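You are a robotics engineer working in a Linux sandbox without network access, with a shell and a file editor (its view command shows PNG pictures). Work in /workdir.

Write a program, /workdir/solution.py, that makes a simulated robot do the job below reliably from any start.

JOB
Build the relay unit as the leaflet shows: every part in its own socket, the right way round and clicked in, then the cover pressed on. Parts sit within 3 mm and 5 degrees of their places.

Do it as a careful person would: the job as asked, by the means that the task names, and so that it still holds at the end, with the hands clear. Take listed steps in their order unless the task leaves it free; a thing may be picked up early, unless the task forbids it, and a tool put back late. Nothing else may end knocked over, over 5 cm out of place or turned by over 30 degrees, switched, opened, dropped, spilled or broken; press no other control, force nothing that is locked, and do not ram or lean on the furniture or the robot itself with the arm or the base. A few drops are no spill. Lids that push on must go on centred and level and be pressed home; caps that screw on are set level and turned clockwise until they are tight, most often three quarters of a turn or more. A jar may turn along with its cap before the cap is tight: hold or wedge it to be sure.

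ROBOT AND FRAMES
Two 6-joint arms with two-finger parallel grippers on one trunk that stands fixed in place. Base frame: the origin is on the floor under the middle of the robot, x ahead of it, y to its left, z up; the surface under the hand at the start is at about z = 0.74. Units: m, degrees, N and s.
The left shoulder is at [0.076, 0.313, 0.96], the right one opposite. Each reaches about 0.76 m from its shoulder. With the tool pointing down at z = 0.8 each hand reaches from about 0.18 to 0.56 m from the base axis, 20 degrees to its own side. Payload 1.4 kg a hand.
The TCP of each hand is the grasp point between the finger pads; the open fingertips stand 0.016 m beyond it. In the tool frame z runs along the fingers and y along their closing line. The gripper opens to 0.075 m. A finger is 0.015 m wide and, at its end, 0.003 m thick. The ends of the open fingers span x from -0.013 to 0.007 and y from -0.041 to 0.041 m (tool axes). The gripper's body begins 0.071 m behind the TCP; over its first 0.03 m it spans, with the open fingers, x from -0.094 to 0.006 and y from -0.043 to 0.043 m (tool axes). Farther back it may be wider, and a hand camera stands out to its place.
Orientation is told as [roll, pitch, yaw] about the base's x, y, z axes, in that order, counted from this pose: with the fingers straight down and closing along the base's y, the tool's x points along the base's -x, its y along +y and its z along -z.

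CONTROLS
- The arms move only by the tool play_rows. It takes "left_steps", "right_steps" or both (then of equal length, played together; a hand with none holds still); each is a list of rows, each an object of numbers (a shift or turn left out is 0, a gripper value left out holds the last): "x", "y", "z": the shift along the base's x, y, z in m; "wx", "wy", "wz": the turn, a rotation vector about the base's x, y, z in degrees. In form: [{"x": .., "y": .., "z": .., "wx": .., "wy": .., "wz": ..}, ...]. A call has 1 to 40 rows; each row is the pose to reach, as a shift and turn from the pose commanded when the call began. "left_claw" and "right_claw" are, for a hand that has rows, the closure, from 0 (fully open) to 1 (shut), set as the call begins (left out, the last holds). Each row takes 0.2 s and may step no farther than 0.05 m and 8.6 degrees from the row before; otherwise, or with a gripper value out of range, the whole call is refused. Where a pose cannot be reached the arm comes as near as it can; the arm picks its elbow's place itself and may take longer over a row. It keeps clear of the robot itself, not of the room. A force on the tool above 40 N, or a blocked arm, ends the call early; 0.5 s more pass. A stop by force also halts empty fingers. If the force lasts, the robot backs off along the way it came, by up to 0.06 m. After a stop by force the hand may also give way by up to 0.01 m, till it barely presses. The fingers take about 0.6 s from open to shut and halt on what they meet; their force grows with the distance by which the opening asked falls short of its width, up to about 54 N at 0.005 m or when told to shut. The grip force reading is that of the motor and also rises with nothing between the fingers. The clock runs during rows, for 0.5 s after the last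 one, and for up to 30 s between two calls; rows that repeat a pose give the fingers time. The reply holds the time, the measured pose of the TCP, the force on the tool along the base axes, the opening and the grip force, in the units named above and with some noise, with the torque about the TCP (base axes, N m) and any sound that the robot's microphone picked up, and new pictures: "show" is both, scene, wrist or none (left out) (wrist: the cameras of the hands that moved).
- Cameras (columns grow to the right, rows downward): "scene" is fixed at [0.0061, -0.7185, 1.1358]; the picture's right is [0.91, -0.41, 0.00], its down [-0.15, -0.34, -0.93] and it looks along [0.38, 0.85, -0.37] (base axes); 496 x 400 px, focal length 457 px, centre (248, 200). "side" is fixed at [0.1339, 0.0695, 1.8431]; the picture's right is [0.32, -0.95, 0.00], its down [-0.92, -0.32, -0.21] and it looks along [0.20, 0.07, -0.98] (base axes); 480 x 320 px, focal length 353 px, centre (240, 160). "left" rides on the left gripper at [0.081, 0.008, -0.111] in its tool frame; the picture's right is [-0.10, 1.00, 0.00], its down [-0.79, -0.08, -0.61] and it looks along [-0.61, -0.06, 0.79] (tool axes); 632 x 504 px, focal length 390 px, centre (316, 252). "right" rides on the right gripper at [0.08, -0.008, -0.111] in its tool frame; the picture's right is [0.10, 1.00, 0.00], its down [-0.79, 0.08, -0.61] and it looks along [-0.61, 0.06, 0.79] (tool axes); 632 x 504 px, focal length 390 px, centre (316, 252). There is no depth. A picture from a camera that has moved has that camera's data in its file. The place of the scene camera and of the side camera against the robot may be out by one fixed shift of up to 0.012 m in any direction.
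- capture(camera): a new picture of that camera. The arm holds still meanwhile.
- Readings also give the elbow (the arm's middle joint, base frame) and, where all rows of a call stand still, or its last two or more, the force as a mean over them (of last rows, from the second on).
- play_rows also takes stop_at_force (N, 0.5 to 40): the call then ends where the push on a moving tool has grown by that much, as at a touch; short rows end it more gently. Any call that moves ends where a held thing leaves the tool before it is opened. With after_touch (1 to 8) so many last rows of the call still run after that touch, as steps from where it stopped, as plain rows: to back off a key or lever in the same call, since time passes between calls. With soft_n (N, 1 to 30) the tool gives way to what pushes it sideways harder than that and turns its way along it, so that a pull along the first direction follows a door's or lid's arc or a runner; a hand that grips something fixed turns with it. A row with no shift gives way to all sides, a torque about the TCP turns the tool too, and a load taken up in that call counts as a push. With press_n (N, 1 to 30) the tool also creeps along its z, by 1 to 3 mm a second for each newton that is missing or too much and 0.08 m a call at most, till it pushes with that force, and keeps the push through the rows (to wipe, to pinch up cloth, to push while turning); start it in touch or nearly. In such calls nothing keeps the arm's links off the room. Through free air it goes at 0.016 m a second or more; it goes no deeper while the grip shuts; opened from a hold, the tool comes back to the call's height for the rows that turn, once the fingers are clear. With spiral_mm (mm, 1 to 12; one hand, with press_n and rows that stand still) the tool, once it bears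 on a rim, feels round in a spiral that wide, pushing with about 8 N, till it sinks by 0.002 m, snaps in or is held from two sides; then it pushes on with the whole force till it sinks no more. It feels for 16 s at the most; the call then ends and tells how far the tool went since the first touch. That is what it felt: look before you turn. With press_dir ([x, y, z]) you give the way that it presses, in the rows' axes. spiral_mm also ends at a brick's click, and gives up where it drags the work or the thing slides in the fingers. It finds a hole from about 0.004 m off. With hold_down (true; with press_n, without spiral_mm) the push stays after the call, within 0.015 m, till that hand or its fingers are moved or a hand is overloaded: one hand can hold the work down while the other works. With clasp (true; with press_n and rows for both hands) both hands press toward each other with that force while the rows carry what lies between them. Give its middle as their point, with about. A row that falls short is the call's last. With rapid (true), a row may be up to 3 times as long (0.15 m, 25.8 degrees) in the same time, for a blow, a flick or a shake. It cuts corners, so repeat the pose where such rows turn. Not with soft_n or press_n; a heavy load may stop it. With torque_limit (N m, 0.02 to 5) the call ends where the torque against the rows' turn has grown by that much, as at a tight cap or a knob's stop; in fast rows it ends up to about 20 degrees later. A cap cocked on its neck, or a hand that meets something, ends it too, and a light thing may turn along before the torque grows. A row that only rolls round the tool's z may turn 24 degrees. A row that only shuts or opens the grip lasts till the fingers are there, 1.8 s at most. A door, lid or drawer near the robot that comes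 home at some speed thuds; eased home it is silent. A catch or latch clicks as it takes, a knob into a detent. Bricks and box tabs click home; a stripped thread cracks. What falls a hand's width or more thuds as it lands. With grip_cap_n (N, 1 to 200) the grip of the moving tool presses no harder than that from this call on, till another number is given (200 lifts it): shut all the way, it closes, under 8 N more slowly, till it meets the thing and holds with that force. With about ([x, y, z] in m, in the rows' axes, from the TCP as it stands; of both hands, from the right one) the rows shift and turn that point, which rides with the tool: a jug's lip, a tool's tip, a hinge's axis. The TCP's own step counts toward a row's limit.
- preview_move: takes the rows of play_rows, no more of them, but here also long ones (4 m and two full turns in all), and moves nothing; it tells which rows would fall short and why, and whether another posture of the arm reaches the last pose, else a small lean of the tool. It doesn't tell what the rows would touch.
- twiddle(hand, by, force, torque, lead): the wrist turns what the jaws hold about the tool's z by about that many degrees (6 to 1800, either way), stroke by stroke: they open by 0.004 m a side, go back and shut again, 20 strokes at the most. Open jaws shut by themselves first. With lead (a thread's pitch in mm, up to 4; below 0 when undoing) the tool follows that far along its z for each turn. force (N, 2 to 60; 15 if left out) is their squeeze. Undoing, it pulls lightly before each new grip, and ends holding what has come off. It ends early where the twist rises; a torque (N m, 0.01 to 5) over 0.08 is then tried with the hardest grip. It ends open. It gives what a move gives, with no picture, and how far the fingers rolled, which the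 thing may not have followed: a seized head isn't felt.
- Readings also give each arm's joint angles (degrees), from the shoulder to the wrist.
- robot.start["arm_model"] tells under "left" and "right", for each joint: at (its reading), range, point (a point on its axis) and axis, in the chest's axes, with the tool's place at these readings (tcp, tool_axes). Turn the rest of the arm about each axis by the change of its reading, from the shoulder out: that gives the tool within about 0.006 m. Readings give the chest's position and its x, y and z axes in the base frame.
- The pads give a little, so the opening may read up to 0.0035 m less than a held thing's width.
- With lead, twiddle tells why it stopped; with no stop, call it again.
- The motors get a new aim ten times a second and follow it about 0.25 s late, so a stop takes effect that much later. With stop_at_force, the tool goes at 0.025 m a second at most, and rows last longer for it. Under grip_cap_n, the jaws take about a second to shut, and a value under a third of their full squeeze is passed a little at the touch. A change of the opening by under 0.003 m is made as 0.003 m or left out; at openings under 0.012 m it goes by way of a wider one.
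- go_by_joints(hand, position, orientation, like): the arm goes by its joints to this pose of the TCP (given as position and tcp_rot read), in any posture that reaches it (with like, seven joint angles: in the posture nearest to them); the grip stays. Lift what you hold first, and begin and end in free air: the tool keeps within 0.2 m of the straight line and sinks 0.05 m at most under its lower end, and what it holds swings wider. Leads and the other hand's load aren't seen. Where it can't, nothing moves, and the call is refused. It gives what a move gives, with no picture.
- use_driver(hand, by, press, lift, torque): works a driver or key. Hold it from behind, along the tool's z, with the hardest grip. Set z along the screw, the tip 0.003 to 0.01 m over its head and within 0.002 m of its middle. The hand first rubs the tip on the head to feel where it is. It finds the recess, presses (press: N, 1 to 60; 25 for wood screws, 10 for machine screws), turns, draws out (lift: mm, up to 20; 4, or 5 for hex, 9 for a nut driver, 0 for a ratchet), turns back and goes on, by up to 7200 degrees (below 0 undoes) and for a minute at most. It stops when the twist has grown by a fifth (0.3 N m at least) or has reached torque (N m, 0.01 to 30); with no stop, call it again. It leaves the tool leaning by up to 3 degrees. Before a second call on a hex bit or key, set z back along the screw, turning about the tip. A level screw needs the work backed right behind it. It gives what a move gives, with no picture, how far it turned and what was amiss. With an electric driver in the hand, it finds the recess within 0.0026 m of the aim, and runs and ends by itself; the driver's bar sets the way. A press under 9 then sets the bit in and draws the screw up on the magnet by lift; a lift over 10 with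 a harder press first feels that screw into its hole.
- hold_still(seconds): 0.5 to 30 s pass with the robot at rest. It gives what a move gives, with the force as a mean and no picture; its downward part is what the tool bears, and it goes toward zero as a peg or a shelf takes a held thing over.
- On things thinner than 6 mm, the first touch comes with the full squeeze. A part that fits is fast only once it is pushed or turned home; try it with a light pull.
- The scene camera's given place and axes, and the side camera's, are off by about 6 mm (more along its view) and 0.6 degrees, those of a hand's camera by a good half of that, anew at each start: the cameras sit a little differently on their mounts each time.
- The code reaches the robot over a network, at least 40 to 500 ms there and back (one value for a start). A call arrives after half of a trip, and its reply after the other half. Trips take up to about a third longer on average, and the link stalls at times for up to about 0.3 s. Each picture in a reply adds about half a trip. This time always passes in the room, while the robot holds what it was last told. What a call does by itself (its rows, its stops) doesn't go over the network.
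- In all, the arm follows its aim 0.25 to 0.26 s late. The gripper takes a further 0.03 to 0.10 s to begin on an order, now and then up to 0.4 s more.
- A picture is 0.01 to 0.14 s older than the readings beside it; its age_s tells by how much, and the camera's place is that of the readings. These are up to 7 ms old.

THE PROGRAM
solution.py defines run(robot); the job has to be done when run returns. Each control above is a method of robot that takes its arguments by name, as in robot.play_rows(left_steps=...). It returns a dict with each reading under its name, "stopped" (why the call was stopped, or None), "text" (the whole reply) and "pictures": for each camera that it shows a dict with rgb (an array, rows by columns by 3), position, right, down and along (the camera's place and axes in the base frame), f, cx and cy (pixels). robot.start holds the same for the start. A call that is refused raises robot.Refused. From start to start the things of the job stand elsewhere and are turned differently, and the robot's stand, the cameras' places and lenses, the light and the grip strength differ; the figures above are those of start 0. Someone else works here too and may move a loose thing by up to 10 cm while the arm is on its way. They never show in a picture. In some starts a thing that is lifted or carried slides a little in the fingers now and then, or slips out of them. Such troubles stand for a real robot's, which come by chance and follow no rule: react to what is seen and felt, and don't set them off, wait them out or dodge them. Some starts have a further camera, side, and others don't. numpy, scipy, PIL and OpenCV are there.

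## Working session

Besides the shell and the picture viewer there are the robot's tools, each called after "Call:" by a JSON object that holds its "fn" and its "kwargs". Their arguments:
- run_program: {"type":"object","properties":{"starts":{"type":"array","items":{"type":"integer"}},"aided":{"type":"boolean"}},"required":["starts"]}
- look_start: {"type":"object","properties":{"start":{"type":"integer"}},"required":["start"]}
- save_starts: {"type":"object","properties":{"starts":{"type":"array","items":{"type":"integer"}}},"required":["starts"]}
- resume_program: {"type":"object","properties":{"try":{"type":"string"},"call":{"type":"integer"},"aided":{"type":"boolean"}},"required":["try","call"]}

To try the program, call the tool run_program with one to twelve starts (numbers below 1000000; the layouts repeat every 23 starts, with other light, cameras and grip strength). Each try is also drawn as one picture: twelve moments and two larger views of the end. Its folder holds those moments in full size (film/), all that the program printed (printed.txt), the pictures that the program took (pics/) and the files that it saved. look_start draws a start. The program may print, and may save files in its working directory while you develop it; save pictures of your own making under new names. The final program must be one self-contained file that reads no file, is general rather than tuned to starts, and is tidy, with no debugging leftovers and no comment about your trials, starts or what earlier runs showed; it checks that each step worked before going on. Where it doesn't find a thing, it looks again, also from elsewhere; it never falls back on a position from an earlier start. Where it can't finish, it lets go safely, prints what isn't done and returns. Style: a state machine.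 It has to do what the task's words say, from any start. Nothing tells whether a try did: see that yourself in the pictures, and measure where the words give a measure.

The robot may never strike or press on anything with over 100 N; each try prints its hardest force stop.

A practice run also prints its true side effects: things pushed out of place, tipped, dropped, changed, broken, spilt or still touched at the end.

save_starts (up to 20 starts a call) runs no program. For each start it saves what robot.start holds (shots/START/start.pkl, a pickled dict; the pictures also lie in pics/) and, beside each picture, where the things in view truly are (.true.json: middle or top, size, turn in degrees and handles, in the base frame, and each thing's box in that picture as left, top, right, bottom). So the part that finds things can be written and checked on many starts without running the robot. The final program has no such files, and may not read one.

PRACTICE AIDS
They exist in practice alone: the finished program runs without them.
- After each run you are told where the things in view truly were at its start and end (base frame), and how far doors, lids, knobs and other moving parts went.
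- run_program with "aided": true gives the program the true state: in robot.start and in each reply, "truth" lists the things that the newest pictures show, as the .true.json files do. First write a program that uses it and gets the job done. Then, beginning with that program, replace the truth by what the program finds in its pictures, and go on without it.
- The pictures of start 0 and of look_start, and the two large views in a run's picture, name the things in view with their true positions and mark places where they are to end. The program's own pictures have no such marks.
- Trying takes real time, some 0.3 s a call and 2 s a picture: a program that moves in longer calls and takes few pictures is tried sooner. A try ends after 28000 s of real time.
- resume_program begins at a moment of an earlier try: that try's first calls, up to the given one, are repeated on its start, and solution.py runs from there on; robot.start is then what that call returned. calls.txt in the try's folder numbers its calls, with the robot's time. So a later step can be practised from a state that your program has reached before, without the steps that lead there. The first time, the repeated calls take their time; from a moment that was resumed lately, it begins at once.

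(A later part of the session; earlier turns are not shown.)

```bash
cd /workdir; cat src/i_reach.py src/j_plan.py
```

```text
from h_scene import *

# ----------------------------------------------------------------------------- room to move

TIP = np.array([1.4, 0.0, 16.0])
BODY = [box(104, 116, -93, -59, -42), box(64, 64, -190, -93, -44), box(50, 56, -143, -93, 88), box(90, 26, -136, -112, 25)]
# Balls that stand for the limbs: number of the link, place in it, radius.
LIMBS = ([(1, (0, 0, z), 48) for z in (140, 200, 264)] + [(2, (-55, 0, z), 42) for z in (50, 110, 170)]
         + [(3, (0, 0, 0), 45), (4, (0, 0, 0), 42), (6, (-42, 0, -85), 70), (6, (88, 0, -118), 38)])
LIMB_RADII = np.array([radius for _, _, radius in LIMBS], float)
FOREARM = slice(3, 8)


def gripper_cloud():
    """Points on the gripper, the play that each needs, and the side of the finger that carries it (0: none)."""
    rows = []
    for z in (16, 13, 9.5, 5.5, 1, -4, -10, -17, -25, -35, -47):
        front, back, inner, outer = (np.interp(-z, -FINGER[:, 0], column) for column in FINGER.T[1:])
        for x in np.linspace(back, front, min(6, math.ceil((front - back) / 4) + 1)):
            rows += [(x, side * y, z, 0.03 * (16 - z), side) for side in (-1, 1) for y in (inner, outer)]
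    rows += [(*point, 3, 0) for solid in BODY for point in solid.skin(45)]
    rows = np.array(rows, np.float32)
    return rows[:, :3], rows[:, 3], rows[:, 4]


CLOUD, CLOUD_PLAY, CLOUD_SIDE = gripper_cloud()


def carry_all(poses, points):
    """carry for an array of poses."""
    poses = poses.astype(np.float32)
    return points.astype(np.float32) @ poses[:, :3, :3].transpose(0, 2, 1) + poses[:, None, :3, 3]


def inverses(poses):
    out = np.tile(np.eye(4), (len(poses), 1, 1))
    out[:, :3, :3] = poses[:, :3, :3].transpose(0, 2, 1)
    out[:, :3, 3:] = -out[:, :3, :3] @ poses[:, :3, 3:]
    return out


def moved(poses, offsets):
    out = poses.copy()
    out[..., :3, 3] += offsets
    return out


def gripper_points(poses, openings):
    spread = np.multiply.outer(np.broadcast_to(openings, len(poses)) / 2, CLOUD_SIDE).astype(np.float32)
    return carry_all(poses, CLOUD) + spread[..., None] * poses[:, None, :3, 1].astype(np.float32)


def gripper_distance(points, openings):
    """A lower bound of the distance from the gripper, for sets of points in its frame."""
    x, y, z = np.ascontiguousarray(np.moveaxis(points, -1, 0))
    y, depth = np.abs(y), 16 - z
    across = y - np.reshape(openings, (-1, 1)).astype(np.float32) / 2
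    back, outer = np.minimum(-3.2 - 0.89 * depth, 36.3 - 1.65 * depth), np.maximum(2.1 + 0.175 * depth, 0.42 * depth - 4.8)
    least = functools.reduce(np.maximum, (-depth, depth - 78, x - 8, (back - x) * 0.76, -across, across - outer))
    for solid in BODY:
        (left, _, low), (right, side, high) = solid.low.tolist(), solid.high.tolist()
        least = np.minimum(least, functools.reduce(np.maximum, (left - x, x - right, y - side, low - z, z - high)))
    return least


def limb_points(hand, joints):
    chain = links(hand, joints)
    return np.stack([chain[link][..., :3, :] @ (*place, 1) for link, place, _ in LIMBS], -2)


def strain(joints, care=1.0):
    """Cost of postures: none in the middle of the joints' ranges, infinite near their ends and with a straight elbow."""
    margins = np.minimum(joints - LOW_LIMIT, HIGH_LIMIT - joints)
    possible = (margins.min(-1) > 3 * care) & (joints[..., 2] > 20 + 12 * care)
    margins[..., 2] = np.minimum(margins[..., 2], (joints[..., 2] - 26) * 0.55)
    margins[..., 4] = (margins[..., 4] - 6) * 0.6
    return np.where(possible, (np.maximum(20 - margins, 0) ** 2).sum(-1) / 100, np.inf)


def tight(room, least, care=1.0):
    """Cost of having little room."""
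    return np.where(room >= least * care, (1.3 * least / np.maximum(room, least / 3)) ** 2, np.inf)


class Arm:
    """One arm: its readings, the pose that it aims at, its camera's mount and what it holds."""

    def __init__(self, name, calibration):
        self.name, self.calibration = name, calibration
        self.reading = self.aim = self.mount = None
        self.opening, self.shut, self.force, self.gain = OPEN, False, np.zeros(3), np.ones(3)
        self.held = self.grasp = None

    @property
    def tool(self):
        return self.calibration.true_pose(self.name, joints_for(self.name, self.reading))

    @property
    def home(self):
        return shift(280, SIDE[self.name] * 430, TABLE + 210) @ spin(2, SIDE[self.name] * 30) @ spin(1, 180)

    def joints(self, poses):
        return joints_for(self.name, inverse(self.calibration.foot_error(self.name)) @ poses)

    def poses(self, joints):
        return self.calibration.foot_error(self.name) @ links(self.name, joints)[-1]

    def angles(self, poses):
        """The joint angles as the motors count them."""
        return self.joints(poses) - self.calibration.errors[self.name][:6]

    def strain(self, poses, care=1.0):
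        return strain(self.angles(poses), care)

    def softness(self, poses):
        """How many mm the arm gives for each newton that pushes up on the fingertips."""
        chain, tips = links(self.name, self.joints(poses)), poses[:, :3, :3] @ TIP + poses[:, :3, 3]
        levers = [np.cross(link[:, :3, axis], tips - link[:, :3, 3])[:, 2] for link, (axis, _) in zip(chain, JOINT_AXES)]
        return (1 / JOINT_STIFFNESS) @ np.square(levers) / 1000

    def room(self, poses, openings, solids, far=15.0):
        """How far the gripper and the limbs stay from solids at each pose."""
        limbs = limb_points(self.name, self.joints(poses))[:, FOREARM]
        return np.minimum(clearance(gripper_points(poses, openings), CLOUD_PLAY, solids, far),
                          clearance(limbs, LIMB_RADII[FOREARM], solids, far))

    def load_room(self, poses, solids, far=15.0):
        """The same for the thing that is held."""
        if self.held is None:
            return np.full(len(poses), far)
        return clearance(carry_all(poses @ inverse(self.grasp.pose), self.held.kind.skin), 0.0, solids, far)

    def room_to(self, other, poses):
        """How far it stays from the other arm."""
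        points = gripper_points(inverse(other.tool) @ poses, self.opening)
        grippers = (gripper_distance(points, other.opening) - CLOUD_PLAY).min(1)
        return np.minimum(grippers, limb_room(self, poses, other, other.tool[None]))

    def courses(self, start, goal):
        """Ways by the joints from one pose to another, raised more and more, as functions of the share done."""
        first, last = self.joints(start), self.joints(goal)

        def course(lift, back, shares):
            poses = self.poses(first + shares[:, None] * (last - first))
            inward = unit((shoulder(self.name) - poses[:, :3, 3]) * (1, 1, 0))
            rise = lift * np.sin(math.pi / 2 * np.minimum(1, 4 * np.minimum(shares, 1 - shares)))
            return moved(poses, rise[:, None] * (UP + back * inward))

        return [functools.partial(course, 0, 0)] + [
            functools.partial(course, lift, back) for lift in (30, 70, 120) for back in (0, 0.5, 1.2)]

    def way(self, start, goal, groups, other, wanted):
        """Poses along a way that keeps the wanted room to each group of solids, except near its ends; or None."""
        shares = np.linspace(0, 1, 61)
        for course in self.courses(start, goal):
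            poses = course(shares)
            room = np.array([np.minimum(self.room(poses, self.opening, solids, 30), self.load_room(poses, solids, 30))
                             for solids in groups] + [self.room_to(other, poses)])
            gone, left = (np.linalg.norm(poses[:, :3, 3] - pose[:3, 3], axis=1) for pose in (start, goal))
            first, last = np.minimum(room[:, :1], wanted) - 1.5, np.minimum(room[:, -1:], wanted) - 1.5
            needed = np.minimum(wanted, np.minimum(first + gone * wanted / 150, last + left * wanted / 150))
            joints = self.angles(poses)
            low, high = np.min([LOW_LIMIT + 3, *joints[[0, -1]]], 0), np.max([HIGH_LIMIT - 3, *joints[[0, -1]]], 0)
            if (room >= needed).all() and (joints > low - 1).all() and (joints < high + 1).all() and joints[:, 2].min() > 9:
                steps = np.array([apart(a, b) for a, b in zip(poses, poses[1:])]) / (34, 6.5)
                effort = np.r_[0, np.cumsum(np.maximum(steps.max(1), np.abs(np.diff(joints, axis=0)).max(1) / 9) + 1e-6)]
                marks = np.linspace(0, effort[-1], math.ceil(effort[-1]) + 1)[1:]
                return list(course(np.interp(marks, effort, shares)))
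        return None

    def viewpoints(self, point, distance, solids, earlier):
        """Tool poses from which the camera sees a point beyond the fingers, and their costs.

        Views from the earlier camera places cost more.
        """
        x, y, _ = point - shoulder(self.name)
        grid = np.array(list(itertools.product(range(-60, 61, 20), range(-30, 41, 10), range(-90, 91, 30), (1, 1.25, 1.6))))
        turns = spins(2, grid[:, 0]) @ spins(1, 180 - grid[:, 1]) @ spins(2, grid[:, 0] + grid[:, 2])
        turns = spin(2, math.degrees(math.atan2(y, x))) @ turns
        camera = inverse(self.mount)
        ray = camera[:3, :3] @ unit((0, -0.31, 1))
        sight = turns[:, :3, :3] @ ray
        eyes = point - sight * distance * grid[:, 3:]
        poses = moved(turns, eyes - turns[:, :3, :3] @ camera[:3, 3])
        costs = self.strain(poses) + 5 * (grid[:, 3] - 1) + 12 * (sight[:, 2] + 0.88) ** 2 + (grid[:, 2] / 150) ** 2
        for eye in earlier:
            costs += 5 * np.exp(-(np.linalg.norm(sight - unit(point - eye), axis=1) / 0.45) ** 2)
        good = np.nonzero(np.isfinite(costs))[0]
        lines = point - sight[good, None] * np.linspace(12, 150, 30)[:, None]
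        blocked = clearance(lines, 0.0, [solid for solid in solids if solid.distance(point[None])[0] > 3], 8.0) < 2
        return poses[good], costs[good] + 4 * blocked + tight(self.room(poses[good], self.opening, solids, 30), 14)


def limb_room(arm, poses, other, other_poses):
    """How far the limbs of two arms stay from each other and from the other gripper."""
    own, theirs = limb_points(arm.name, arm.joints(poses)), limb_points(other.name, other.joints(other_poses))
    gaps = np.linalg.norm(own[:, :, None] - theirs[:, None], axis=3) - LIMB_RADII - LIMB_RADII[:, None]
    gaps[:, -2:, -2:] = np.inf
    return gaps.min((1, 2))
from i_reach import *

# ----------------------------------------------------------------------------- choosing grasps

LEAST_OPENING = 12.5


class Grasps:
    """Ways to hold a thing: the tool's pose in its frame, the number of the grip, its width, touch and cost."""

    def __init__(self, kind, pose, grip):
        self.kind, self.pose, self.grip = kind, pose, grip
        self.width, self.touch, self.cost = np.zeros(len(grip)), np.zeros((len(grip), 3)), np.zeros(len(grip))
        for number, (axis, solid) in enumerate(kind.grips):
            own, size = grip == number, solid.high - solid.low
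            counts = np.where(np.arange(3) == axis, 1, np.clip(np.round(size), 3, 40)).astype(int)
            face = solid.low + size * (np.argwhere(np.ones(counts)) + 0.5) / counts
            x, _, z = np.moveaxis(carry_all(inverses(pose[own]), face), -1, 0)
            pad = np.clip(np.min([15.8 - z, 7.5 - x, (x + 17.3 - 0.89 * z) * 0.76, z + 12], 0) / 1.5, 0, 1) + 1e-9
            area = pad.mean(1) * size.prod() / size[axis]
            self.width[own], self.touch[own] = size[axis], pad @ face / pad.sum(1, keepdims=True)
            self.cost[own] = (35 if kind.small else 150) / area

    def __getitem__(self, index):
        some = copy.copy(self)
        for name in ("pose", "grip", "width", "touch", "cost"):
            setattr(some, name, getattr(self, name)[index])
        return some

    def opened(self, by):
        return np.clip(self.width + by, LEAST_OPENING, OPEN)


@functools.lru_cache(maxsize=None)
def grasps_of(kind):
    poses, grips = [], []
    for number, (axis, solid) in enumerate(kind.grips):
        size, first, second = solid.high - solid.low, (axis + 1) % 3, (axis + 2) % 3
        counts = np.where(np.arange(3) == axis, 1, np.clip(np.round(size / 3.2), 2, 8) + 1).astype(int)
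        tips = np.array(list(itertools.product(*(np.linspace(low, high, count) if count > 1 else [(low + high) / 2]
                                                 for low, high, count in zip(solid.low, solid.high, counts)))))
        for angle, flip in itertools.product(range(0, 360, 15), (0, 180)):
            rot = (spin(axis, angle) @ frame(np.eye(3)[:, [second, axis, first]]) @ spin(2, flip))[:3, :3]
            poses += [frame(rot, tip - rot @ TIP) for tip in tips]
            grips += [number] * len(tips)
    grasps = Grasps(kind, np.array(poses), np.array(grips))
    grasps = grasps[grasps.cost < 1.8]
    skin = np.concatenate([solid.skin(3 if kind.small else 8) for solid in kind.solids])
    room = [gripper_distance(carry_all(inverses(some.pose), skin), some.width + 2.2).min(1)
            for some in (grasps[i:i + 200] for i in range(0, len(grasps.cost), 200))]
    return grasps[np.concatenate(room) > 1.0]


def way_out(poses):
    """The direction in which the tool leaves a thing on the bench: between upward and backward."""
    return unit(UP - poses[..., :3, 2])


def pair_room(giver, takers, least):
    """How far two grippers stay from each other while one takes a thing over, if that is more than least."""
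    local = inverse(giver.pose) @ takers.pose
    room = np.where(local[:, 2, 2] < 0.65, 8.0, 0.0)
    for theirs, own, gap in ((0, 9, 0), (0, 0, 0), (8, 0, 0), (0, 9, 12), (8, 0, -12), (0, 9, 30), (8, 0, -30)):
        left = np.nonzero(room >= least)[0]
        poses = shift(z=max(-gap, 0)) @ local[left] @ shift(z=-max(gap, 0))
        widths = takers[left].opened(own) if own else takers.width[left]
        width = giver.opened(theirs) if theirs else giver.width
        gaps = gripper_distance(gripper_points(poses, widths), width) - CLOUD_PLAY
        if gap == 0:
            gaps = np.minimum(gaps, gripper_distance(gripper_points(inverses(poses), width), widths) - CLOUD_PLAY)
        room[left] = np.minimum(room[left], gaps.min(1, initial=8.0))
    return room


class Plan:
    """An arm's grasp of a thing, the state that follows, the pose to bring the thing to, and the other arm's grasp."""

    def __init__(self, cost=np.inf, arm=None, grasp=None, state=None, pose=None, taker=None):
        self.cost, self.arm, self.grasp, self.state, self.pose, self.taker = cost, arm, grasp, state, pose, taker


class Planner:
    """Finds the cheapest way to get one thing into its seat.

    It shuns the failures, which are (arm, tool's pose) pairs; with less care it takes narrower margins.
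    """

    HAND_OVER, SET_DOWN, DETOUR = 1.5, 2.5, 9.0
    MEETING_TURNS = np.array([spin(2, yaw) @ spin(0, roll) @ spin(1, pitch) for yaw in range(-45, 46, 15)
                              for roll in range(-45, 46, 15) for pitch in range(0, 360, 15)])

    def __init__(self, scene, arms, thing, seat, failures, care):
< truncated lines 292-309 >
...and on the way there."""
        eye = unit(poses[:, :3, :3] @ (inverse(arm.mount)[:3, 3] - TIP))
        costs = np.maximum(arm.strain(poses, self.care), arm.strain(moved(poses, backs), self.care) / 2)
        costs += 14 * np.maximum(0.65 - eye[:, 2], 0) ** 2 + self.shunned(arm, poses)
        return np.where(poses[:, 2, 2] < -0.5, costs + 2.5 * (1 + poses[:, 2, 2]), np.inf)

    def pick_costs(self, arm, pose, grasps, lying=None):
        """Cost of taking the thing from a pose, or of setting it down there, by each grasp, and how far to open.

        If it is lying otherwise, the closing fingers have to turn it into that pose.
        """
        poses, spans = pose @ grasps.pose, grasps.width
        if lying is not None:
            spans = 2 * np.abs(carry_all(inverses(poses) @ lying, self.kind.skin)[..., 1]).max(1)
        costs, openings = self.posture(arm, poses, 30 * way_out(poses)) + grasps.cost, np.zeros(len(poses))
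        solids = self.solids + [solid.at(pose if lying is None else lying) for solid in self.kind.solids]
        good = np.nonzero(np.isfinite(costs))[0]
        costs[good] += tight(arm.room(moved(poses[good], 2.2 * UP), grasps.width[good], self.solids, 6.0), 1.2) / 2
        good = np.nonzero(np.isfinite(costs))[0]
        extra = np.full(len(good), np.inf)
        for by in (14, 9, 6):
            some = np.nonzero(extra > (4 / by) ** 2)[0]
            places, opened = poses[good[some]], np.clip(spans[good[some]] + by, LEAST_OPENING, OPEN)
            rooms = [arm.room(moved(places, 2.2 * UP + gap * way_out(places)), opened, solids, 6.0) for gap in (0, 14)]
            cost = tight(np.minimum(*rooms), 1.2) / 2 + (4 / by) ** 2
            better = cost < extra[some]
            extra[some[better]], openings[good[some[better]]] = cost[better], opened[better]
        costs[good] += extra
        return costs, openings

    def place_costs(self, arm, grasps):
        """Cost of putting the thing into its seat by each grasp, and the seat's twin that has this cost."""
        table = []
        for twin in self.kind.twins:
            poses = self.seat @ twin @ grasps.pose
            lever = np.linalg.norm(grasps.touch[:, :2], axis=1) / (0.4 * self.kind.radius)
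            costs = self.posture(arm, poses, (self.kind.depth + 22) * UP) + grasps.cost + lever ** 2
            costs += np.maximum(arm.softness(poses) - 4.2, 0) ** 2
            for openings, lift in ((grasps.width, 0), (grasps.opened(6), 0), (grasps.opened(6), 14)):
                good = np.nonzero(np.isfinite(costs))[0]
                room = arm.room(moved(poses[good], lift * UP), openings[good], self.solids, 8.0)
                costs[good] += tight(room, 1.2, self.care) / 2
            table.append(costs)
        return np.min(table, 0), np.argmin(table, 0)

    def meeting(self, arm, giver, taker):
        """Cost and pose of the thing at which the other arm can take it over."""
        other = self.arms[OTHER[arm.name]]
        across = unit(SIDE[arm.name] * (taker.pose[:3, 2] - giver.pose[:3, 2]))
        square = unit(np.cross(across, giver.pose[:3, 0] + 0.3 * giver.pose[:3, 1]))
        turns = self.MEETING_TURNS @ frame([square, across, np.cross(square, across)]) @ shift(*-self.kind.shape.middle)
        poses = np.concatenate([shift(x, y, TABLE + z) @ turns for x, y, z in (
            (330, 0, 80), (330, 0, 130), (330, 0, 190), (400, 0, 130), (340, 70, 130), (340, -70, 130))])
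        costs = (poses[:, 2, 3] - TABLE) / 400
        for hand, grasp, back in ((arm, giver, 0), (other, taker, 0), (arm, giver, 50), (other, taker, 60)):
            good = np.nonzero(np.isfinite(costs))[0]
            costs[good] += hand.strain(poses[good] @ grasp.pose @ shift(z=-back)) / 2
        good = np.argsort(costs)[:min(250, np.isfinite(costs).sum())]
        if len(good) == 0:
            return np.inf, None
        own, theirs = poses[good] @ giver.pose, poses[good] @ taker.pose
        room = np.min([arm.room(own, giver.opened(8), self.solids, 40), other.room(theirs, taker.opened(9), self.solids, 40),
                       clearance(carry_all(poses[good], self.kind.skin), 0.0, self.solids, 40),
                       limb_room(arm, own, other, theirs)], 0)
        costs = costs[good] + tight(room, 14) / 2
        return costs.min(), poses[good[costs.argmin()]]

    def takers(self, arm):
        """Grasps by which an arm can insert the thing, and their costs."""
        def make():
            costs = self.place_costs(arm, self.grasps)[0]
            chosen = varied(self.grasps, costs, 300, 3.0)
            return self.grasps[chosen], costs[chosen]

        return self.remember(arm.name, make)

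    def hand_over(self, arm, grasp):
        """The cheapest hand-overs from a grasp, as (cost without the meeting, taker) pairs; the cameras' rays should cross."""
        def make():
            other = self.arms[OTHER[arm.name]]
            takers, costs = self.takers(other)
            own, theirs = (unit((poses @ inverse(hand.mount))[..., :3, 3] - self.kind.shape.middle)
                           for hand, poses in ((arm, grasp.pose), (other, takers.pose)))
            room = pair_room(grasp, takers, 1.3 * self.care)
            costs = costs + self.HAND_OVER + 1.5 * tight(room, 1.3, self.care) + 2 * (theirs @ own) ** 4
            return [(costs[k], takers[k]) for k in varied(takers, costs, 5, 1e3)]

        return self.remember((arm.name, np.round(grasp.pose, 2).tobytes()), make)

    def onward(self, starts, best):
        """The cheapest plan that inserts or hands over, for (arm, grasps, costs so far) triples, if it beats best."""
        pairs = []
        for arm, grasps, costs in starts:
            ends, twins = self.place_costs(arm, grasps)
            i = np.argmin(costs + ends)
            if costs[i] + ends[i] < best.cost:
                best = Plan(costs[i] + ends[i], arm, grasps[i], "insert", self.seat @ self.kind.twins[twins[i]])
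        for arm, grasps, costs in starts:
            least = self.takers(self.arms[OTHER[arm.name]])[1].min(initial=np.inf) + self.HAND_OVER
            for i in varied(grasps, costs, 120, 3.0):
                if costs[i] + least < min([best.cost] + [pair.cost + 1 for pair in pairs]):
                    pairs += [Plan(costs[i] + cost, arm, grasps[i], "hand over", None, taker)
                              for cost, taker in self.hand_over(arm, grasps[i])]
        for plan in sorted(pairs, key=lambda pair: pair.cost)[:60]:
            if plan.cost + 0.3 < best.cost:
                key = (plan.arm.name, np.round(np.r_[plan.grasp.pose[:3, :3], plan.taker.pose[:3, :3]] * 9).astype(int).tobytes())
                cost, _ = self.remember(key, lambda: self.meeting(plan.arm, plan.grasp, plan.taker))
                plan.cost += cost
                best = min(best, plan, key=lambda one: one.cost)
        return best

    def picks(self, pose, lying=None):
        """For each arm that can take the thing from a pose: the arm, its grasps and their costs."""
        def make():
            some = self.grasps[(pose @ self.grasps.pose)[:, 2, 2] < -0.5]
            tips = gripper_points(pose @ some.pose, some.width)[:, CLOUD[:, 2] > 12, 2].min(1)
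            rise = np.maximum(carry(pose, self.kind.skin)[:, 2].min() - tips, 0)
            upward = pose[2, :3] - (some.pose[:, :3, 1] @ pose[2, :3])[:, None] * some.pose[:, :3, 1]
            some = Grasps(self.kind, moved(some.pose, rise[:, None] * upward), some.grip)
            return some[some.cost < 5]

        grasps, starts = self.remember(np.round(pose[2, :3] + 2, 4).tobytes(), make), []
        for arm in self.arms.values():
            costs = self.pick_costs(arm, pose, grasps, lying)[0]
            good = np.isfinite(costs)
            if good.any():
                starts.append((arm, grasps[good], costs[good]))
        return starts

    def least_cost(self):
        return min(self.takers(arm)[1].min(initial=np.inf) for arm in self.arms.values())

    def rough_pick(self, pose):
        """The cheapest pick that only serves to move the thing; the fingers may turn it, into the plan's pose."""
        best, level = Plan(), levelled(self.kind, pose, range(6))
        for degrees in (0, 10, -10, 20, -20, 30, -30):
            square = turned(self.kind, level, spin(2, degrees)[:3, :3])
            for arm, grasps, costs in self.picks(square, pose):
                axes = np.array([axis for axis, _ in self.kind.grips])[grasps.grip]
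                slope = np.degrees(np.arcsin(np.abs(pose[2, axes])))
                costs = costs + (degrees / 12) ** 2 + (slope / 12) ** 2 + self.least_cost() + self.DETOUR
                best = min(best, Plan(costs.min(), arm, grasps[costs.argmin()], "move", square), key=lambda plan: plan.cost)
        return best

    def pulls(self, pose):
        """Shifts along the bench that bring a part nearer and into the open, the best first."""
        points, middle = carry(pose, self.kind.skin), carry(pose, self.kind.shape.middle)
        pulls = np.array([spin(2, angle)[:3, 0] * mm for angle in range(0, 360, 20) for mm in (24, 40, 60, 85, 110)])
        swept = points + UP * (1.5 + max(0, TABLE - points[:, 2].min()))
        obstacles, shares = self.solids[len(FURNITURE):], np.linspace(0.1, 1, 10)
        free = np.min([clearance(swept + share * pulls[:, None], 0.0, obstacles, 5.0) for share in shares], 0) > 0
        reach = np.min([np.linalg.norm((middle + pulls - shoulder(name))[:, :2], axis=1) for name in SIDE], 0)
        room = np.min([clearance(swept + pulls[:, None], 0.0, [solid for solid in obstacles if solid.high[2] > middle[2]], 16.0),
                       [self.scene.on_mat(point) - 10 for point in middle + pulls]], 0)
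        costs = (np.maximum(reach - 470, 0) + np.maximum(310 - middle[0] - pulls[:, 0], 0)) / 20
        costs += (16 - room) / 8 + np.linalg.norm(pulls, axis=1) / 150
        return sorted(zip(costs[free], pulls[free]), key=lambda pair: pair[0])

    def drag(self, pose):
        """The cheapest way to rake a part elsewhere with the shut fingers, as (arm, tool's pose, pull), or None.

        The fingertips go down behind the part, or else on its far edge, or else on its top.
        """
        points, middle = carry(pose, self.kind.skin), carry(pose, self.kind.shape.middle)
        own, line = [solid.at(pose) for solid in self.kind.solids], middle + np.arange(25, 0, -0.25)[:, None] * UP
        top, low = line[np.argmax(clearance(line[:, None], 0.0, own, 1.0) < 0.5), 2], points[:, 2].min()
        grid = np.array(list(itertools.product((-20, 0, 20), range(-24, 66, 4), range(-112, 113, 28))))
        best, pulls = (np.inf, None), self.pulls(pose)[:30]
        for arm in self.arms.values():
            x, y, _ = middle - shoulder(arm.name)
            turns = spins(2, math.degrees(math.atan2(y, x)) + grid[:, 0]) @ spins(1, 180 - grid[:, 1]) @ spins(2, grid[:, 2])
            turns = moved(turns, -np.c_[(turns[:, :3, :3] @ TIP)[:, :2], gripper_points(turns, 0)[:, CLOUD[:, 2] > 12, 2].min(1)])
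            for base, pull in pulls:
                extent = ((middle - points) @ unit(pull)).max()
                for extra, back, height in ((0, extent + 7, low + 3), (0.5, extent + 2, max(top - 3, low + 3)), (1.5, 0, top)):
                    if base + extra > best[0]:
                        break
                    poses = moved(turns, np.r_[(middle - back * unit(pull))[:2], height])
                    stations = [poses, moved(poses, pull / 2), moved(poses, pull), moved(poses, 12 * UP)]
                    costs = np.max([arm.strain(places, 0.3) for places in stations], 0) / 3 + np.abs(grid[:, 1]) / 60
                    costs += base + extra + self.shunned(arm, poses)
                    good = np.nonzero(costs < best[0])[0]
                    rooms = [arm.room(places[good], 0, self.solids, 8.0) for places in stations]
                    rooms += [arm.room(moved(places[good], (low + 1 - height) * UP), 0, self.solids[len(FURNITURE):], 8.0)
                              for places in stations[1:3]]
                    costs = costs[good] + tight(np.min(rooms, 0), 1.5) / 2
                    if costs.min(initial=np.inf) < best[0]:
                        best = (costs.min(), (arm, poses[good[costs.argmin()]], pull))
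        return best[1]

    def free_spots(self):
        """Places on the mat, within easy reach of both arms or of one, that have room round them."""
        points = np.array([(x, y, TABLE + 4) for x in range(280, 461, 15) for y in range(-330, 331, 15)
                           if self.scene.on_mat((x, y)) > 25 + self.kind.radius / 2], float)
        room = clearance(points[:, None], self.kind.radius, self.solids[len(FURNITURE):], 45.0)
        spots = []
        for x, y in ((310, 0), (350, 130), (350, -130)):
            costs = tight(room, 6) + (45 - room) / 25 + (np.hypot(points[:, 0] - x, points[:, 1] - y) / 110) ** 2
            if np.isfinite(costs).any() and all(np.linalg.norm(points[costs.argmin()] - spot) > 50 for spot in spots):
                spots.append(points[costs.argmin()])
        return spots

    def set_downs(self, starts, best):
        """The cheapest plan that sets the thing down to be taken anew, if it beats best."""
        options = []
        for spot, stand, yaw in itertools.product(self.free_spots(), self.kind.stands, range(0, 360, 30)):
            pose = spin(2, yaw) @ RESTING[stand] @ shift(*-self.kind.shape.middle)
            pose = shift(spot[0], spot[1], TABLE - carry(pose, self.kind.shape.points)[:, 2].min()) @ pose
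            for arm, grasps, costs in starts:
                chosen = varied(grasps, np.where((pose @ grasps.pose)[:, 2, 2] < -0.5, costs, np.inf), 25)
                if len(chosen):
                    totals = costs[chosen] + self.pick_costs(arm, pose, grasps[chosen])[0] / 2 + self.SET_DOWN
                    options.append(Plan(totals.min(), arm, grasps[chosen[totals.argmin()]], "set down", pose))
        least = self.least_cost() + 0.5
        for plan in sorted(options, key=lambda option: option.cost)[:60]:
            if plan.cost + least < best.cost:
                rest = self.onward(self.picks(plan.pose), Plan(best.cost - plan.cost))
                if rest.arm:
                    plan.cost += rest.cost
                    best = plan
        return best

    def plan(self, starts):
        best = self.set_downs(starts, self.onward(starts, Plan()))
        if best.state == "hand over":
            best.pose = self.meeting(best.arm, best.grasp, best.taker)[1]
        return best


def varied(grasps, costs, count, cell=6.0):
    """Numbers of the cheapest grasps, the best first, of which no two have the same turn and nearly the same place."""
    order = np.argsort(costs)[:np.isfinite(costs).sum()]
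    keys = np.c_[np.round(grasps.pose[order, :3, 1:3].reshape(-1, 6) * 9), np.round(grasps.touch[order] / cell)]
    return order[np.sort(np.unique(keys, axis=0, return_index=True)[1])[:count]]
```

```bash
cd /workdir; cat src/h_scene.py src/e_arm.py
```

```text
from g_parts import *

# ----------------------------------------------------------------------------- what is where


FURNITURE = [box(3000, 3000, TABLE - 200, TABLE), box(360, 890, 835, 920, 4), box(90, 90, 895, 1000, 60, 300),
             box(90, 90, 895, 1000, 60, -300)]


def turned(kind, pose, rot):
    """A thing's pose after a turn about its middle."""
    middle = carry(pose, kind.shape.middle)
    return frame(rot, middle - rot @ middle) @ pose


def levelled(kind, pose, stands):
    """The nearest pose in which a thing lies flat, in one of some ways."""
    up = max((pose[:3, :3] @ RESTING[stand][2, :3] for stand in stands), key=lambda up: up[2])
    return turned(kind, pose, turn(unit(np.cross(up, UP)) * math.acos(min(1, up[2]))))


class Thing:
    def __init__(self, kind, pose):
        self.kind, self.pose = kind, pose
        self.in_hand = False

    @property
    def middle(self):
        return carry(self.pose, self.kind.shape.middle)

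    def solids(self):
        return [solid.at(self.pose) for solid in self.kind.solids]


class Part(Thing):
    """A small part, with all the guesses that may still explain it."""

    def __init__(self, guesses):
        super().__init__(None, None)
        self.settle(guesses)

    def settle(self, guesses):
        self.guesses = []
        for guess in sorted(guesses, key=lambda guess: -guess.score):
            if all(not guess.same(other) for other in self.guesses):
                self.guesses.append(guess)
        best = self.guesses[0]
        self.guesses = [guess for guess in self.guesses[:6] if guess.score > best.score - 900]
        self.kind, self.pose = best.kind, best.pose
        self.lead = min([best.score - guess.score for guess in self.guesses[1:]], default=900)
        self.plausible = best.quality > 0.6 and best.latest > 0


def balance(view):
    """Set a view's colour gain from the mat in it; tell whether it showed enough of the mat."""
    colours = view.smooth[::4, ::4][view.free()[::4, ::4] > 0]
    red, green, blue = colours.T
    colours = colours[(blue > 1.08 * red) & (blue < 1.7 * red) & (green > 100)]
    if len(colours) > 1500:
        gain = np.median(colours, 0) / MAT
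        view.gain = gain / math.sqrt(gain.mean())
    return len(colours) > 1500


class Scene:
    """The fixtures on the bench and the loose things, as far as they are known."""

    TRAYS = ((LEFT_TRAY, 70, 283), (RIGHT_TRAY, 65, -278))

    def __init__(self):
        self.calibration = Calibration()
        self.fixtures, self.things, self.last_seen, self.mat = {}, [], {}, None

    def everything(self, but=()):
        return [thing for thing in [*self.fixtures.values(), *self.things] if thing not in but]

    def shapes(self, but=()):
        return [(thing.kind.shape, thing.pose) for thing in self.everything(but)]

    def solids(self, but=()):
        return [solid for thing in self.everything(but) for solid in thing.solids()]

    def forget(self, thing):
        self.last_seen[thing.kind] = thing.middle
        self.things = [other for other in self.things if other is not thing]

    def floors(self, points):
        """Height of what a part would lie on at each point."""
        heights = np.arange(TABLE + 60, TABLE - 0.1, -0.5)
        lines = (points[:, None] * (1, 1, 0) + heights[:, None] * UP).reshape(-1, 1, 3)
        solids = FURNITURE[:1] + self.solids([thing for thing in self.things if thing.kind.small])
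        return heights[(clearance(lines, 0.0, solids, 1.0).reshape(len(points), -1) < 0.01).argmax(1)]

    def floor(self, point):
        return self.floors(point[None])[0]

    def place_views(self, views):
        for view in views:
            view.tool = self.calibration.true_pose(view.hand, view.joints)
            view.pose = view.tool @ inverse(view.mount)

    def recalibrate(self, views):
        self.calibration.solve()
        self.place_views(views)
        for name, pose in self.calibration.marks.items():
            self.fixtures[name].pose = pose

    def sight(self, view, name, mm, tries):
        """Find a fixture in a view, if enough of it is there, and note it for the calibration."""
        fixture = self.fixtures[name]
        shape, pose = fixture.kind.shape, fixture.pose
        if self.calibration.has_seen(name, view) or share_seen(view, shape, pose) < 0.55:
            return
        fit = fit_widely(shape, pose, view, mm, mm / 4, 0.8, tries)
        if fit.quality > (0.77 if fixture.kind is NEST else 0.7) and fit.count > 100:
            self.calibration.sight(name, view, fit)

    def add_fixture(self, kind, pose):
        self.calibration.add_mark(kind.name, pose)
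        self.fixtures[kind.name] = Thing(kind, self.calibration.marks[kind.name])

    def find_nest(self, views, hand):
        """Find the nest in one hand's views and get a first calibration of that arm from it."""
        own, known = [view for view in views if view.hand == hand], self.fixtures.get("nest")
        near, radius = (known.pose[:3, 3], 70) if known else ((480, 40, TABLE), 200)
        hints = [(*search_mosaic(mosaic([view]), NEST.shape, near, radius, range(-106, -73, 4)), view) for view in own]
        for pose, _, view in sorted(hints, key=lambda hint: -hint[1])[:8]:
            fit = fit_widely(NEST.shape, pose, view, 8, 2, 0.8, 8)
            if fit.quality > 0.77 and share_seen(view, NEST.shape, fit.pose) > 0.5:
                if not known:
                    self.add_fixture(NEST, fit.pose)
                self.calibration.sight("nest", view, fit)
                self.recalibrate(views)
                for other in own:
                    self.sight(other, "nest", 4, 3)
                    self.recalibrate(views)
                return True
        return False

    def find_fixtures(self, views):
        """Find the trays, the board's rest, the leaflet and the mat's outline, and calibrate on them."""
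        nest, plan = self.fixtures["nest"].pose, mosaic(views)
        for kind, x, y in self.TRAYS:
            pose, score = search_mosaic(plan, kind.shape, (nest[0, 3] + x, nest[1, 3] + y, TABLE), 80, range(-120, -59, 3))
            if score > 0.45:
                self.add_fixture(kind, pose)
        for view in views:
            for name in self.calibration.marks:
                self.sight(view, name, 3, 2)
            self.recalibrate(views)
        self.find_rest(views)
        plan = mosaic(views, TABLE)
        leaflet = find_leaflet(plan, nest)
        if leaflet is None:
            leaflet = shift(nest[0, 3] + 185, nest[1, 3], TABLE) @ spin(2, -90)
        self.fixtures["leaflet"] = Thing(LEAFLET, leaflet)
        grey, u, v = grey_and_tint(plan.smooth)
        level, a, b = grey_and_tint(MAT)
        matte = (np.hypot(u / grey - a / level, v / grey - b / level) < 0.07) & (grey > 0.7 * level) & plan.covered
        self.mat = cv2.convexHull(plan.ground(largest_patch(matte, 5), TABLE)[:, :2].astype(np.float32))

    def find_rest(self, views):
        near = carry(shift(*self.fixtures["nest"].pose[:2, 3]), (-129, 277, TABLE))
        pose, score = search_mosaic(mosaic(views), REST.shape, near, 80, range(-120, -59, 3))
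        if score > 0.35:
            self.fixtures["rest"] = Thing(REST, pose)

    def replace(self, kind, pose):
        """Note where the only thing of a kind now is (None: unknown)."""
        self.things = [thing for thing in self.things if thing.kind is not kind]
        if pose is not None:
            self.things.append(Thing(kind, pose))
            return self.things[-1]

    def find_board(self, views):
        plan = mosaic(views, TABLE + 16)
        patch = largest_patch(cv2.blur(greenness(plan.smooth), (11, 11)) > 6, 15)
        if len(patch) > 500:
            near = plan.ground(patch.mean(0), TABLE + 16)
            pose, _ = search_mosaic(plan, BOARD.shape, near, 50, range(0, 360, 5), greenness)
            for view in sorted(views, key=lambda view: -share_seen(view, BOARD.shape, pose))[:4]:
                for way in (pose, pose @ spin(2, 180)):
                    fit = fit_widely(BOARD.shape, way, view, 6, 4, 0.8, 5)
                    if fit.quality > 0.75:
                        return self.replace(BOARD, fit.pose)
        return self.replace(BOARD, None)

    def find_cover(self, views):
        """Look for two thin dark lines side by side."""
        others = self.shapes([thing for thing in self.things if thing.kind is COVER])
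        best = Fit(None, None, 0.72, [])
        for pose in strip_pairs(views, others):
            for view in sorted(views, key=lambda view: -strips_shown(view, pose))[:2]:
                fit = fit_pose(COVER.shape, pose, [view], (10, 5, 3, 2), pose, stiffness((8, 4, 1.5), (0.5, 0.5, 4)), blind=2)
                if fit.quality > best.quality and fit.count > 40:
                    best = fit
            if best.quality > 0.8:
                break
        return self.replace(COVER, best.pose)

    def on_mat(self, point):
        """How far inside the mat's outline a point lies."""
        return cv2.pointPolygonTest(self.mat, (float(point[0]), float(point[1])), True)

    def blobs(self, view, but=()):
        """Patches of a part's colour that no known thing explains, as (area, colour, point on the bench)."""
        small = view.shrunk(2)
        paints = expected_paints(small, self.shapes(but), (0, 0, *small.size))
        rgb, names = small.smooth / small.gain, list(PAINT)
        hidden = widen((paints == -2) | (paints == names.index("paper")), 3)
        masks = {}
        for colour in ("orange", "blue", "red", "yellow", "green"):
            similar = np.nonzero(likeness(list(PAINT.values()), colour) > 0.02)[0]
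            masks[colour] = (likeness(rgb, colour) > 0.55) & ~widen(np.isin(paints, similar), 3) & ~hidden
        grey = cv2.cvtColor(view.smooth, cv2.COLOR_RGB2GRAY)
        ripple = cv2.resize(np.abs(grey - cv2.GaussianBlur(grey, (0, 0), 1.5)), paints.shape[::-1], interpolation=cv2.INTER_AREA)
        hidden |= widen(np.isin(paints, [names.index("frame"), names.index("finger")]), 2)
        plain = ~widen(np.any(list(masks.values()), 0) | hidden, 2) & ~widen(cv2.Laplacian(paints.astype(np.float32), -1) != 0, 1)
        masks["fin"] = cv2.blur(((ripple > 3) & plain & (likeness(rgb, "metal") > 0.3)).astype(np.float32), (7, 7)) > 0.5
        found = []
        for colour, mask in masks.items():
            _, _, stats, centres = cv2.connectedComponentsWithStats(cv2.morphologyEx(mask.astype(np.uint8), cv2.MORPH_CLOSE, None))
            for (*_, pixels), centre in zip(stats[1:], centres[1:]):
                point = small.ground(centre, TABLE + 10)
                distance = np.linalg.norm(point - view.pose[:3, 3])
                area = pixels * (carry(inverse(view.pose), point)[2] / small.focal) ** 2
                if 35 < area < 2500 and pixels > 8 and distance < 650 and self.on_mat(point) > (5 if colour == "fin" else -15):
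                    found.append((area, colour, point))
        return found

    def evidence(self, view, middle, radius, but):
        return Evidence(view, middle, radius, self.shapes(but))

    def identify(self, view, colour, point, closely, but=()):
        """The guesses that may explain a patch of colour."""
        kinds = [kind for kind in SMALL_KINDS if kind.colour == colour or (kind.colour, colour) == ("orange", "yellow")]
        pixel = view.project(point)
        floor = self.floor(view.ground(pixel, self.floor(point) + 8))
        evidence = self.evidence(view, view.ground(pixel, floor + 8), max(kind.radius for kind in kinds), but)
        if not evidence.valid or evidence.shown < 0.9 or (colour == "fin" and evidence.odd > 0.15):
            return []
        guesses = []
        for kind in kinds:
            for pose in lying_poses(kind, evidence, floor, closely):
                guess = Guess(kind, pose, about_middle(kind, pose, (8, 8, 3), (8, 8, 15)))
                guesses.append(guess.follow(view, evidence, 0.1, False))
        return guesses

    def find_parts(self, view, centre, radius, closely):
        """Add the parts that a view shows round a point and that aren't known yet."""
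        tried = []
        while True:
            blobs = [(area, colour, point) for area, colour, point in self.blobs(view)
                     if np.linalg.norm((point - centre)[:2]) < radius
                     and all(colour != old or np.linalg.norm(point - place) > 10 for old, place in tried)]
            if not blobs:
                return
            _, colour, point = max(blobs, key=lambda blob: blob[0] * (0.05 if blob[1] == "fin" else 1))
            tried.append((colour, point))
            guesses = self.identify(view, colour, point, closely)
            if guesses:
                part = Part(guesses)
                if part.plausible and all(np.linalg.norm(part.middle - other.middle) > 9 for other in self.things):
                    self.rest(part, view)
                    self.things.append(part)

    def review(self, part, view):
        """Weigh a part's guesses by one more view, along with new ones if they fit it badly."""
        evidence = self.evidence(view, part.middle, part.kind.radius, [part])
        if evidence.valid:
            earlier, middle = part.guesses[0].score, part.middle
            part.settle([guess.follow(view, evidence, 1.5, True) for guess in part.guesses])
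            if part.guesses[0].quality < 0.8:
                fresh = self.identify(view, part.kind.colour, middle, True, [part])
                for guess in fresh:
                    guess.score += earlier - 60
                part.settle(part.guesses + fresh)
            self.rest(part, view)

    def in_sight(self, thing, view):
        """Whether no other known thing stands between a camera and a thing."""
        line = thing.middle + unit(view.pose[:3, 3] - thing.middle) * np.linspace(6, 120, 40)[:, None]
        return clearance(line[None], 0.0, self.solids([thing]), 5.0)[0] > 1.5

    def refresh(self, view):
        """Forget the loose parts that a view ought to show and doesn't, and add those that are new."""
        for thing in [thing for thing in self.things if thing.kind.small and not thing.in_hand]:
            if np.linalg.norm(thing.middle - view.pose[:3, 3]) < 330 and self.in_sight(thing, view):
                evidence = self.evidence(view, thing.middle, thing.kind.radius, [thing])
                if evidence.valid and evidence.shown > 0.9:
                    score, pose = evidence.slide(thing.kind.shape, thing.pose)
                    if score < -150 or apart(pose, thing.pose)[0] > 6:
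                        trace("gone", view, thing.kind.shape, thing.pose, score)  # dev
                        self.forget(thing)
        self.find_parts(view, view.pose[:3, 3], 300, False)

    def rest(self, thing, view):
        """Lay a thing flat, if it nearly lies so, and move a part along a view's ray toward what it must lie on."""
        flat = levelled(thing.kind, thing.pose, thing.kind.stands)
        if apart(flat, thing.pose)[1] < (6 if thing.kind.small else 1.5):
            thing.pose = flat
        if thing.kind.small and thing.pose[2, 2] < 0.95:
            points, ray = carry(thing.pose, thing.kind.skin), thing.middle - view.pose[:3, 3]
            lowest = points[:, 2].min()
            rise = min(self.floors(points[points[:, 2] < lowest + 2]) - lowest, key=lambda rise: abs(rise - 1))
            height_doubt = ray[2] * np.linalg.norm(ray) / (500 * thing.kind.radius)
            if -2.5 < rise < 4:
                thing.pose = shift(*ray * rise / ray[2] * height_doubt ** 2 / (height_doubt ** 2 + 1.4)) @ thing.pose
from d_fit import *

# ----------------------------------------------------------------------------- the arms

LOW_LIMIT = np.array([-148.0, -88.0, 2.0, -88.0, -88.0, -118.0])
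HIGH_LIMIT = np.array([148.0, 118.0, 175.0, 88.0, 88.0, 118.0])
JOINT_AXES = ((2, 1), (1, 1), (1, 1), (1, 1), (0, -1), (2, 1))
JOINT_PLACES = ((60, 300, 960), (20, 0, 0), (0, 0, 264), (-60, 0, 245), (0, 0, 74), (0, 0, 0))
TOOL_PLACE = np.array([44.0, 0.0, 166.3])
LINK_MASSES = ((1, (0, 0, 132), 1.2), (2, (-50, 0, 125), 1.0), (3, (0, 0, 60), 0.45), (4, (0, 0, 10), 0.4),
               (5, (0, 0, 70), 0.7))
JOINT_STIFFNESS = np.array([80.0, 80.0, 80.0, 10.0, 10.0, 10.0])
STEP_UNITS = np.r_[np.ones(3), np.full(3, math.pi / 180)]


def shoulder(hand):
    return np.array(JOINT_PLACES[0], float) * (1, SIDE[hand], 1)


def spins(axis, degrees):
    """spin for an array of angles."""
    c, s = np.cos(np.radians(degrees)), np.sin(np.radians(degrees))
    i, j = (axis + 1) % 3, (axis + 2) % 3
    poses = np.tile(np.eye(4), np.shape(degrees) + (1, 1))
    poses[..., i, i], poses[..., i, j], poses[..., j, i], poses[..., j, j] = c, -s, s, c
    return poses


def links(hand, joints):
    """Poses of the six links and of the tool, for one set of joint angles or an array of them."""
    poses, pose = [], np.eye(4)
    for number, ((axis, sign), place) in enumerate(zip(JOINT_AXES, JOINT_PLACES)):
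        pose = pose @ shift(*(place if number else shoulder(hand))) @ spins(axis, sign * joints[..., number])
        poses.append(pose)
    return poses + [pose @ shift(*TOOL_PLACE)]


def joints_for(hand, poses):
    """Joint angles for tool poses; the elbow's angle is 0 where they are out of reach."""
    rot = poses[..., :3, :3]
    wrist = poses[..., :3, 3] - rot @ TOOL_PLACE - shoulder(hand)
    pan = np.degrees(np.arctan2(wrist[..., 1], wrist[..., 0]))
    local = spins(2, -pan)[..., :3, :3] @ rot
    sway = np.degrees(np.arcsin(np.clip(local[..., 1, 2], -1, 1)))
    pitch = (np.degrees(np.arctan2(local[..., 0, 2], local[..., 2, 2])) + 45) % 360 - 45
    rest = (spins(0, sway) @ spins(1, -pitch))[..., :3, :3] @ local
    roll = np.degrees(np.arctan2(rest[..., 1, 0], rest[..., 0, 0]))
    out = np.hypot(wrist[..., 0], wrist[..., 1]) - 20 - 74 * np.sin(np.radians(pitch))
    up = wrist[..., 2] - 74 * np.cos(np.radians(pitch))
    upper, fore = 264.0, math.hypot(60, 245)
    cosine = (out ** 2 + up ** 2 - upper ** 2 - fore ** 2) / (2 * upper * fore)
    bend = np.arccos(np.clip(cosine, -1, 1))
    lift = np.degrees(np.arctan2(out, up) - np.arctan2(fore * np.sin(bend), upper + fore * np.cos(bend)))
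    elbow = np.degrees(bend + math.atan2(60, 245))
    return np.stack([pan, lift, np.where(cosine < 1, elbow, 0), pitch - lift - elbow, sway, roll], -1)


def jacobian(chain):
    """Step of the tool for one degree of each joint."""
    axes = np.array([sign * link[:3, axis] for link, (axis, sign) in zip(chain, JOINT_AXES)])
    levers = chain[-1][:3, 3] - np.array([link[:3, 3] for link in chain[:6]])
    rot = chain[-1][:3, :3]
    return np.c_[np.cross(axes, levers) @ rot, axes @ rot].T * (math.pi / 180)


def gravity_torques(chain):
    """Torque of the links' weight about each joint, in N m."""
    axes = np.array([sign * link[:3, axis] for link, (axis, sign) in zip(chain, JOINT_AXES)])
    points = np.array([link[:3, 3] for link in chain[:6]])
    torques = np.zeros(6)
    for number, place, mass in LINK_MASSES:
        levers = carry(chain[number], place) - points[:number + 1]
        torques[:number + 1] += (levers[:, 0] * axes[:number + 1, 1] - levers[:, 1] * axes[:number + 1, 0]) * mass * 0.00981
    return torques


class Calibration:
    """How the tools' true poses differ from their readings, learnt from sightings of things that stand still.

    Each arm has an offset and a give under gravity in every joint, and small errors at its foot and at its tool.
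    """

    SPREAD = np.r_[1.5, 1.0, 1.0, 2.5, 2.0, 3.0, 0.01, 0.1, 0.3, 0.5, 0.6, 0.1,
                   2.0, 2.0, 1.5, 0.4, 0.5, 0.2, 1.0, 0.5, 1.5, 0.3, 0.3, 0.3]
    USUAL_GIVE = np.array([0.0, 0.03, 0.1, 0.45, 0.5, 0.0])
    USUAL_LEAN = np.array([0.0, 0.0, 0.0, 0.0, -0.8, 0.0])
    ON_TABLE = np.array([30.0, 30.0, 1.0, 0.1, 0.1, 10.0])
    NOISE = np.linalg.inv(stiffness(0.5, 0.12))

    def __init__(self):
        self.errors = {hand: np.zeros(24) for hand in SIDE}
        self.marks, self.guesses, self.sightings = {}, {}, []

    def joint_errors(self, hand, torques):
        return self.errors[hand][:6] + (self.USUAL_GIVE + self.errors[hand][6:12]) * torques

    def foot_error(self, hand):
        foot = shift(*shoulder(hand))
        return nudge(foot, (self.USUAL_LEAN + self.errors[hand][12:18]) * STEP_UNITS) @ inverse(foot)

    def true_pose(self, hand, joints):
        tool = links(hand, joints + self.joint_errors(hand, gravity_torques(links(hand, joints))))[-1]
        return nudge(self.foot_error(hand) @ tool, self.errors[hand][18:] * STEP_UNITS)

    def reading_for(self, hand, pose):
        """The reading at which the tool truly has this pose."""
        plain = inverse(self.foot_error(hand)) @ nudge(pose, -self.errors[hand][18:] * STEP_UNITS)
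        joints = joints_for(hand, plain)
        if joints[2] == 0:
            return plain
        return links(hand, joints - self.joint_errors(hand, gravity_torques(links(hand, joints))))[-1]

    def slopes(self, hand, joints):
        """Step of the true tool by each of the arm's errors."""
        chain = links(hand, joints)
        moves = jacobian(chain)
        foot = step_map(shift(*-shoulder(hand)) @ chain[-1]) * STEP_UNITS
        return np.c_[moves, moves * gravity_torques(chain), foot, np.diag(STEP_UNITS)]

    def add_mark(self, name, pose):
        """Name a thing that stands level on the table."""
        self.marks[name] = self.guesses[name] = shift(pose[0, 3], pose[1, 3], TABLE) @ spin(2, heading(pose))

    def sight(self, name, view, fit):
        """Note where a view showed a mark."""
        weight = np.linalg.inv(4 * np.linalg.inv(fit.info + stiffness(50, 30)) + self.NOISE)
        self.sightings.append((name, view.hand, view.joints, inverse(view.tool) @ fit.pose, weight,
                               self.slopes(view.hand, view.joints)))

    def has_seen(self, name, view):
        return any(name == sighting[0] and view.joints is sighting[2] for sighting in self.sightings)

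    def solve(self, rounds=3):
        hands, names = list(SIDE), list(self.marks)
        spread = np.concatenate([self.SPREAD] * 2 + [self.ON_TABLE * STEP_UNITS] * len(names))
        for number in range(rounds):
            now = np.concatenate([self.errors[hand] for hand in hands]
                                 + [step_to(self.guesses[name], self.marks[name]) for name in names])
            normal, push = np.diag(1 / spread ** 2), -now / spread ** 2
            for name, hand, joints, seen, weight, slopes in self.sightings:
                miss = step_to(self.marks[name], self.true_pose(hand, joints) @ seen)
                rows, first, mark = np.zeros((6, len(now))), 24 * hands.index(hand), 48 + 6 * names.index(name)
                rows[:, first:first + 24], rows[:, mark:mark + 6] = step_map(seen) @ slopes, -np.eye(6)
                weight = weight / (1 + (miss @ weight @ miss) / 30 * (number > 0))
                normal += rows.T @ weight @ rows
                push -= rows.T @ weight @ miss
            change = np.linalg.solve(normal, push)
            for i, hand in enumerate(hands):
                self.errors[hand] = self.errors[hand] + change[24 * i:24 * i + 24]
            for i, name in enumerate(names):
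                self.marks[name] = nudge(self.marks[name], change[48 + 6 * i:54 + 6 * i])
```

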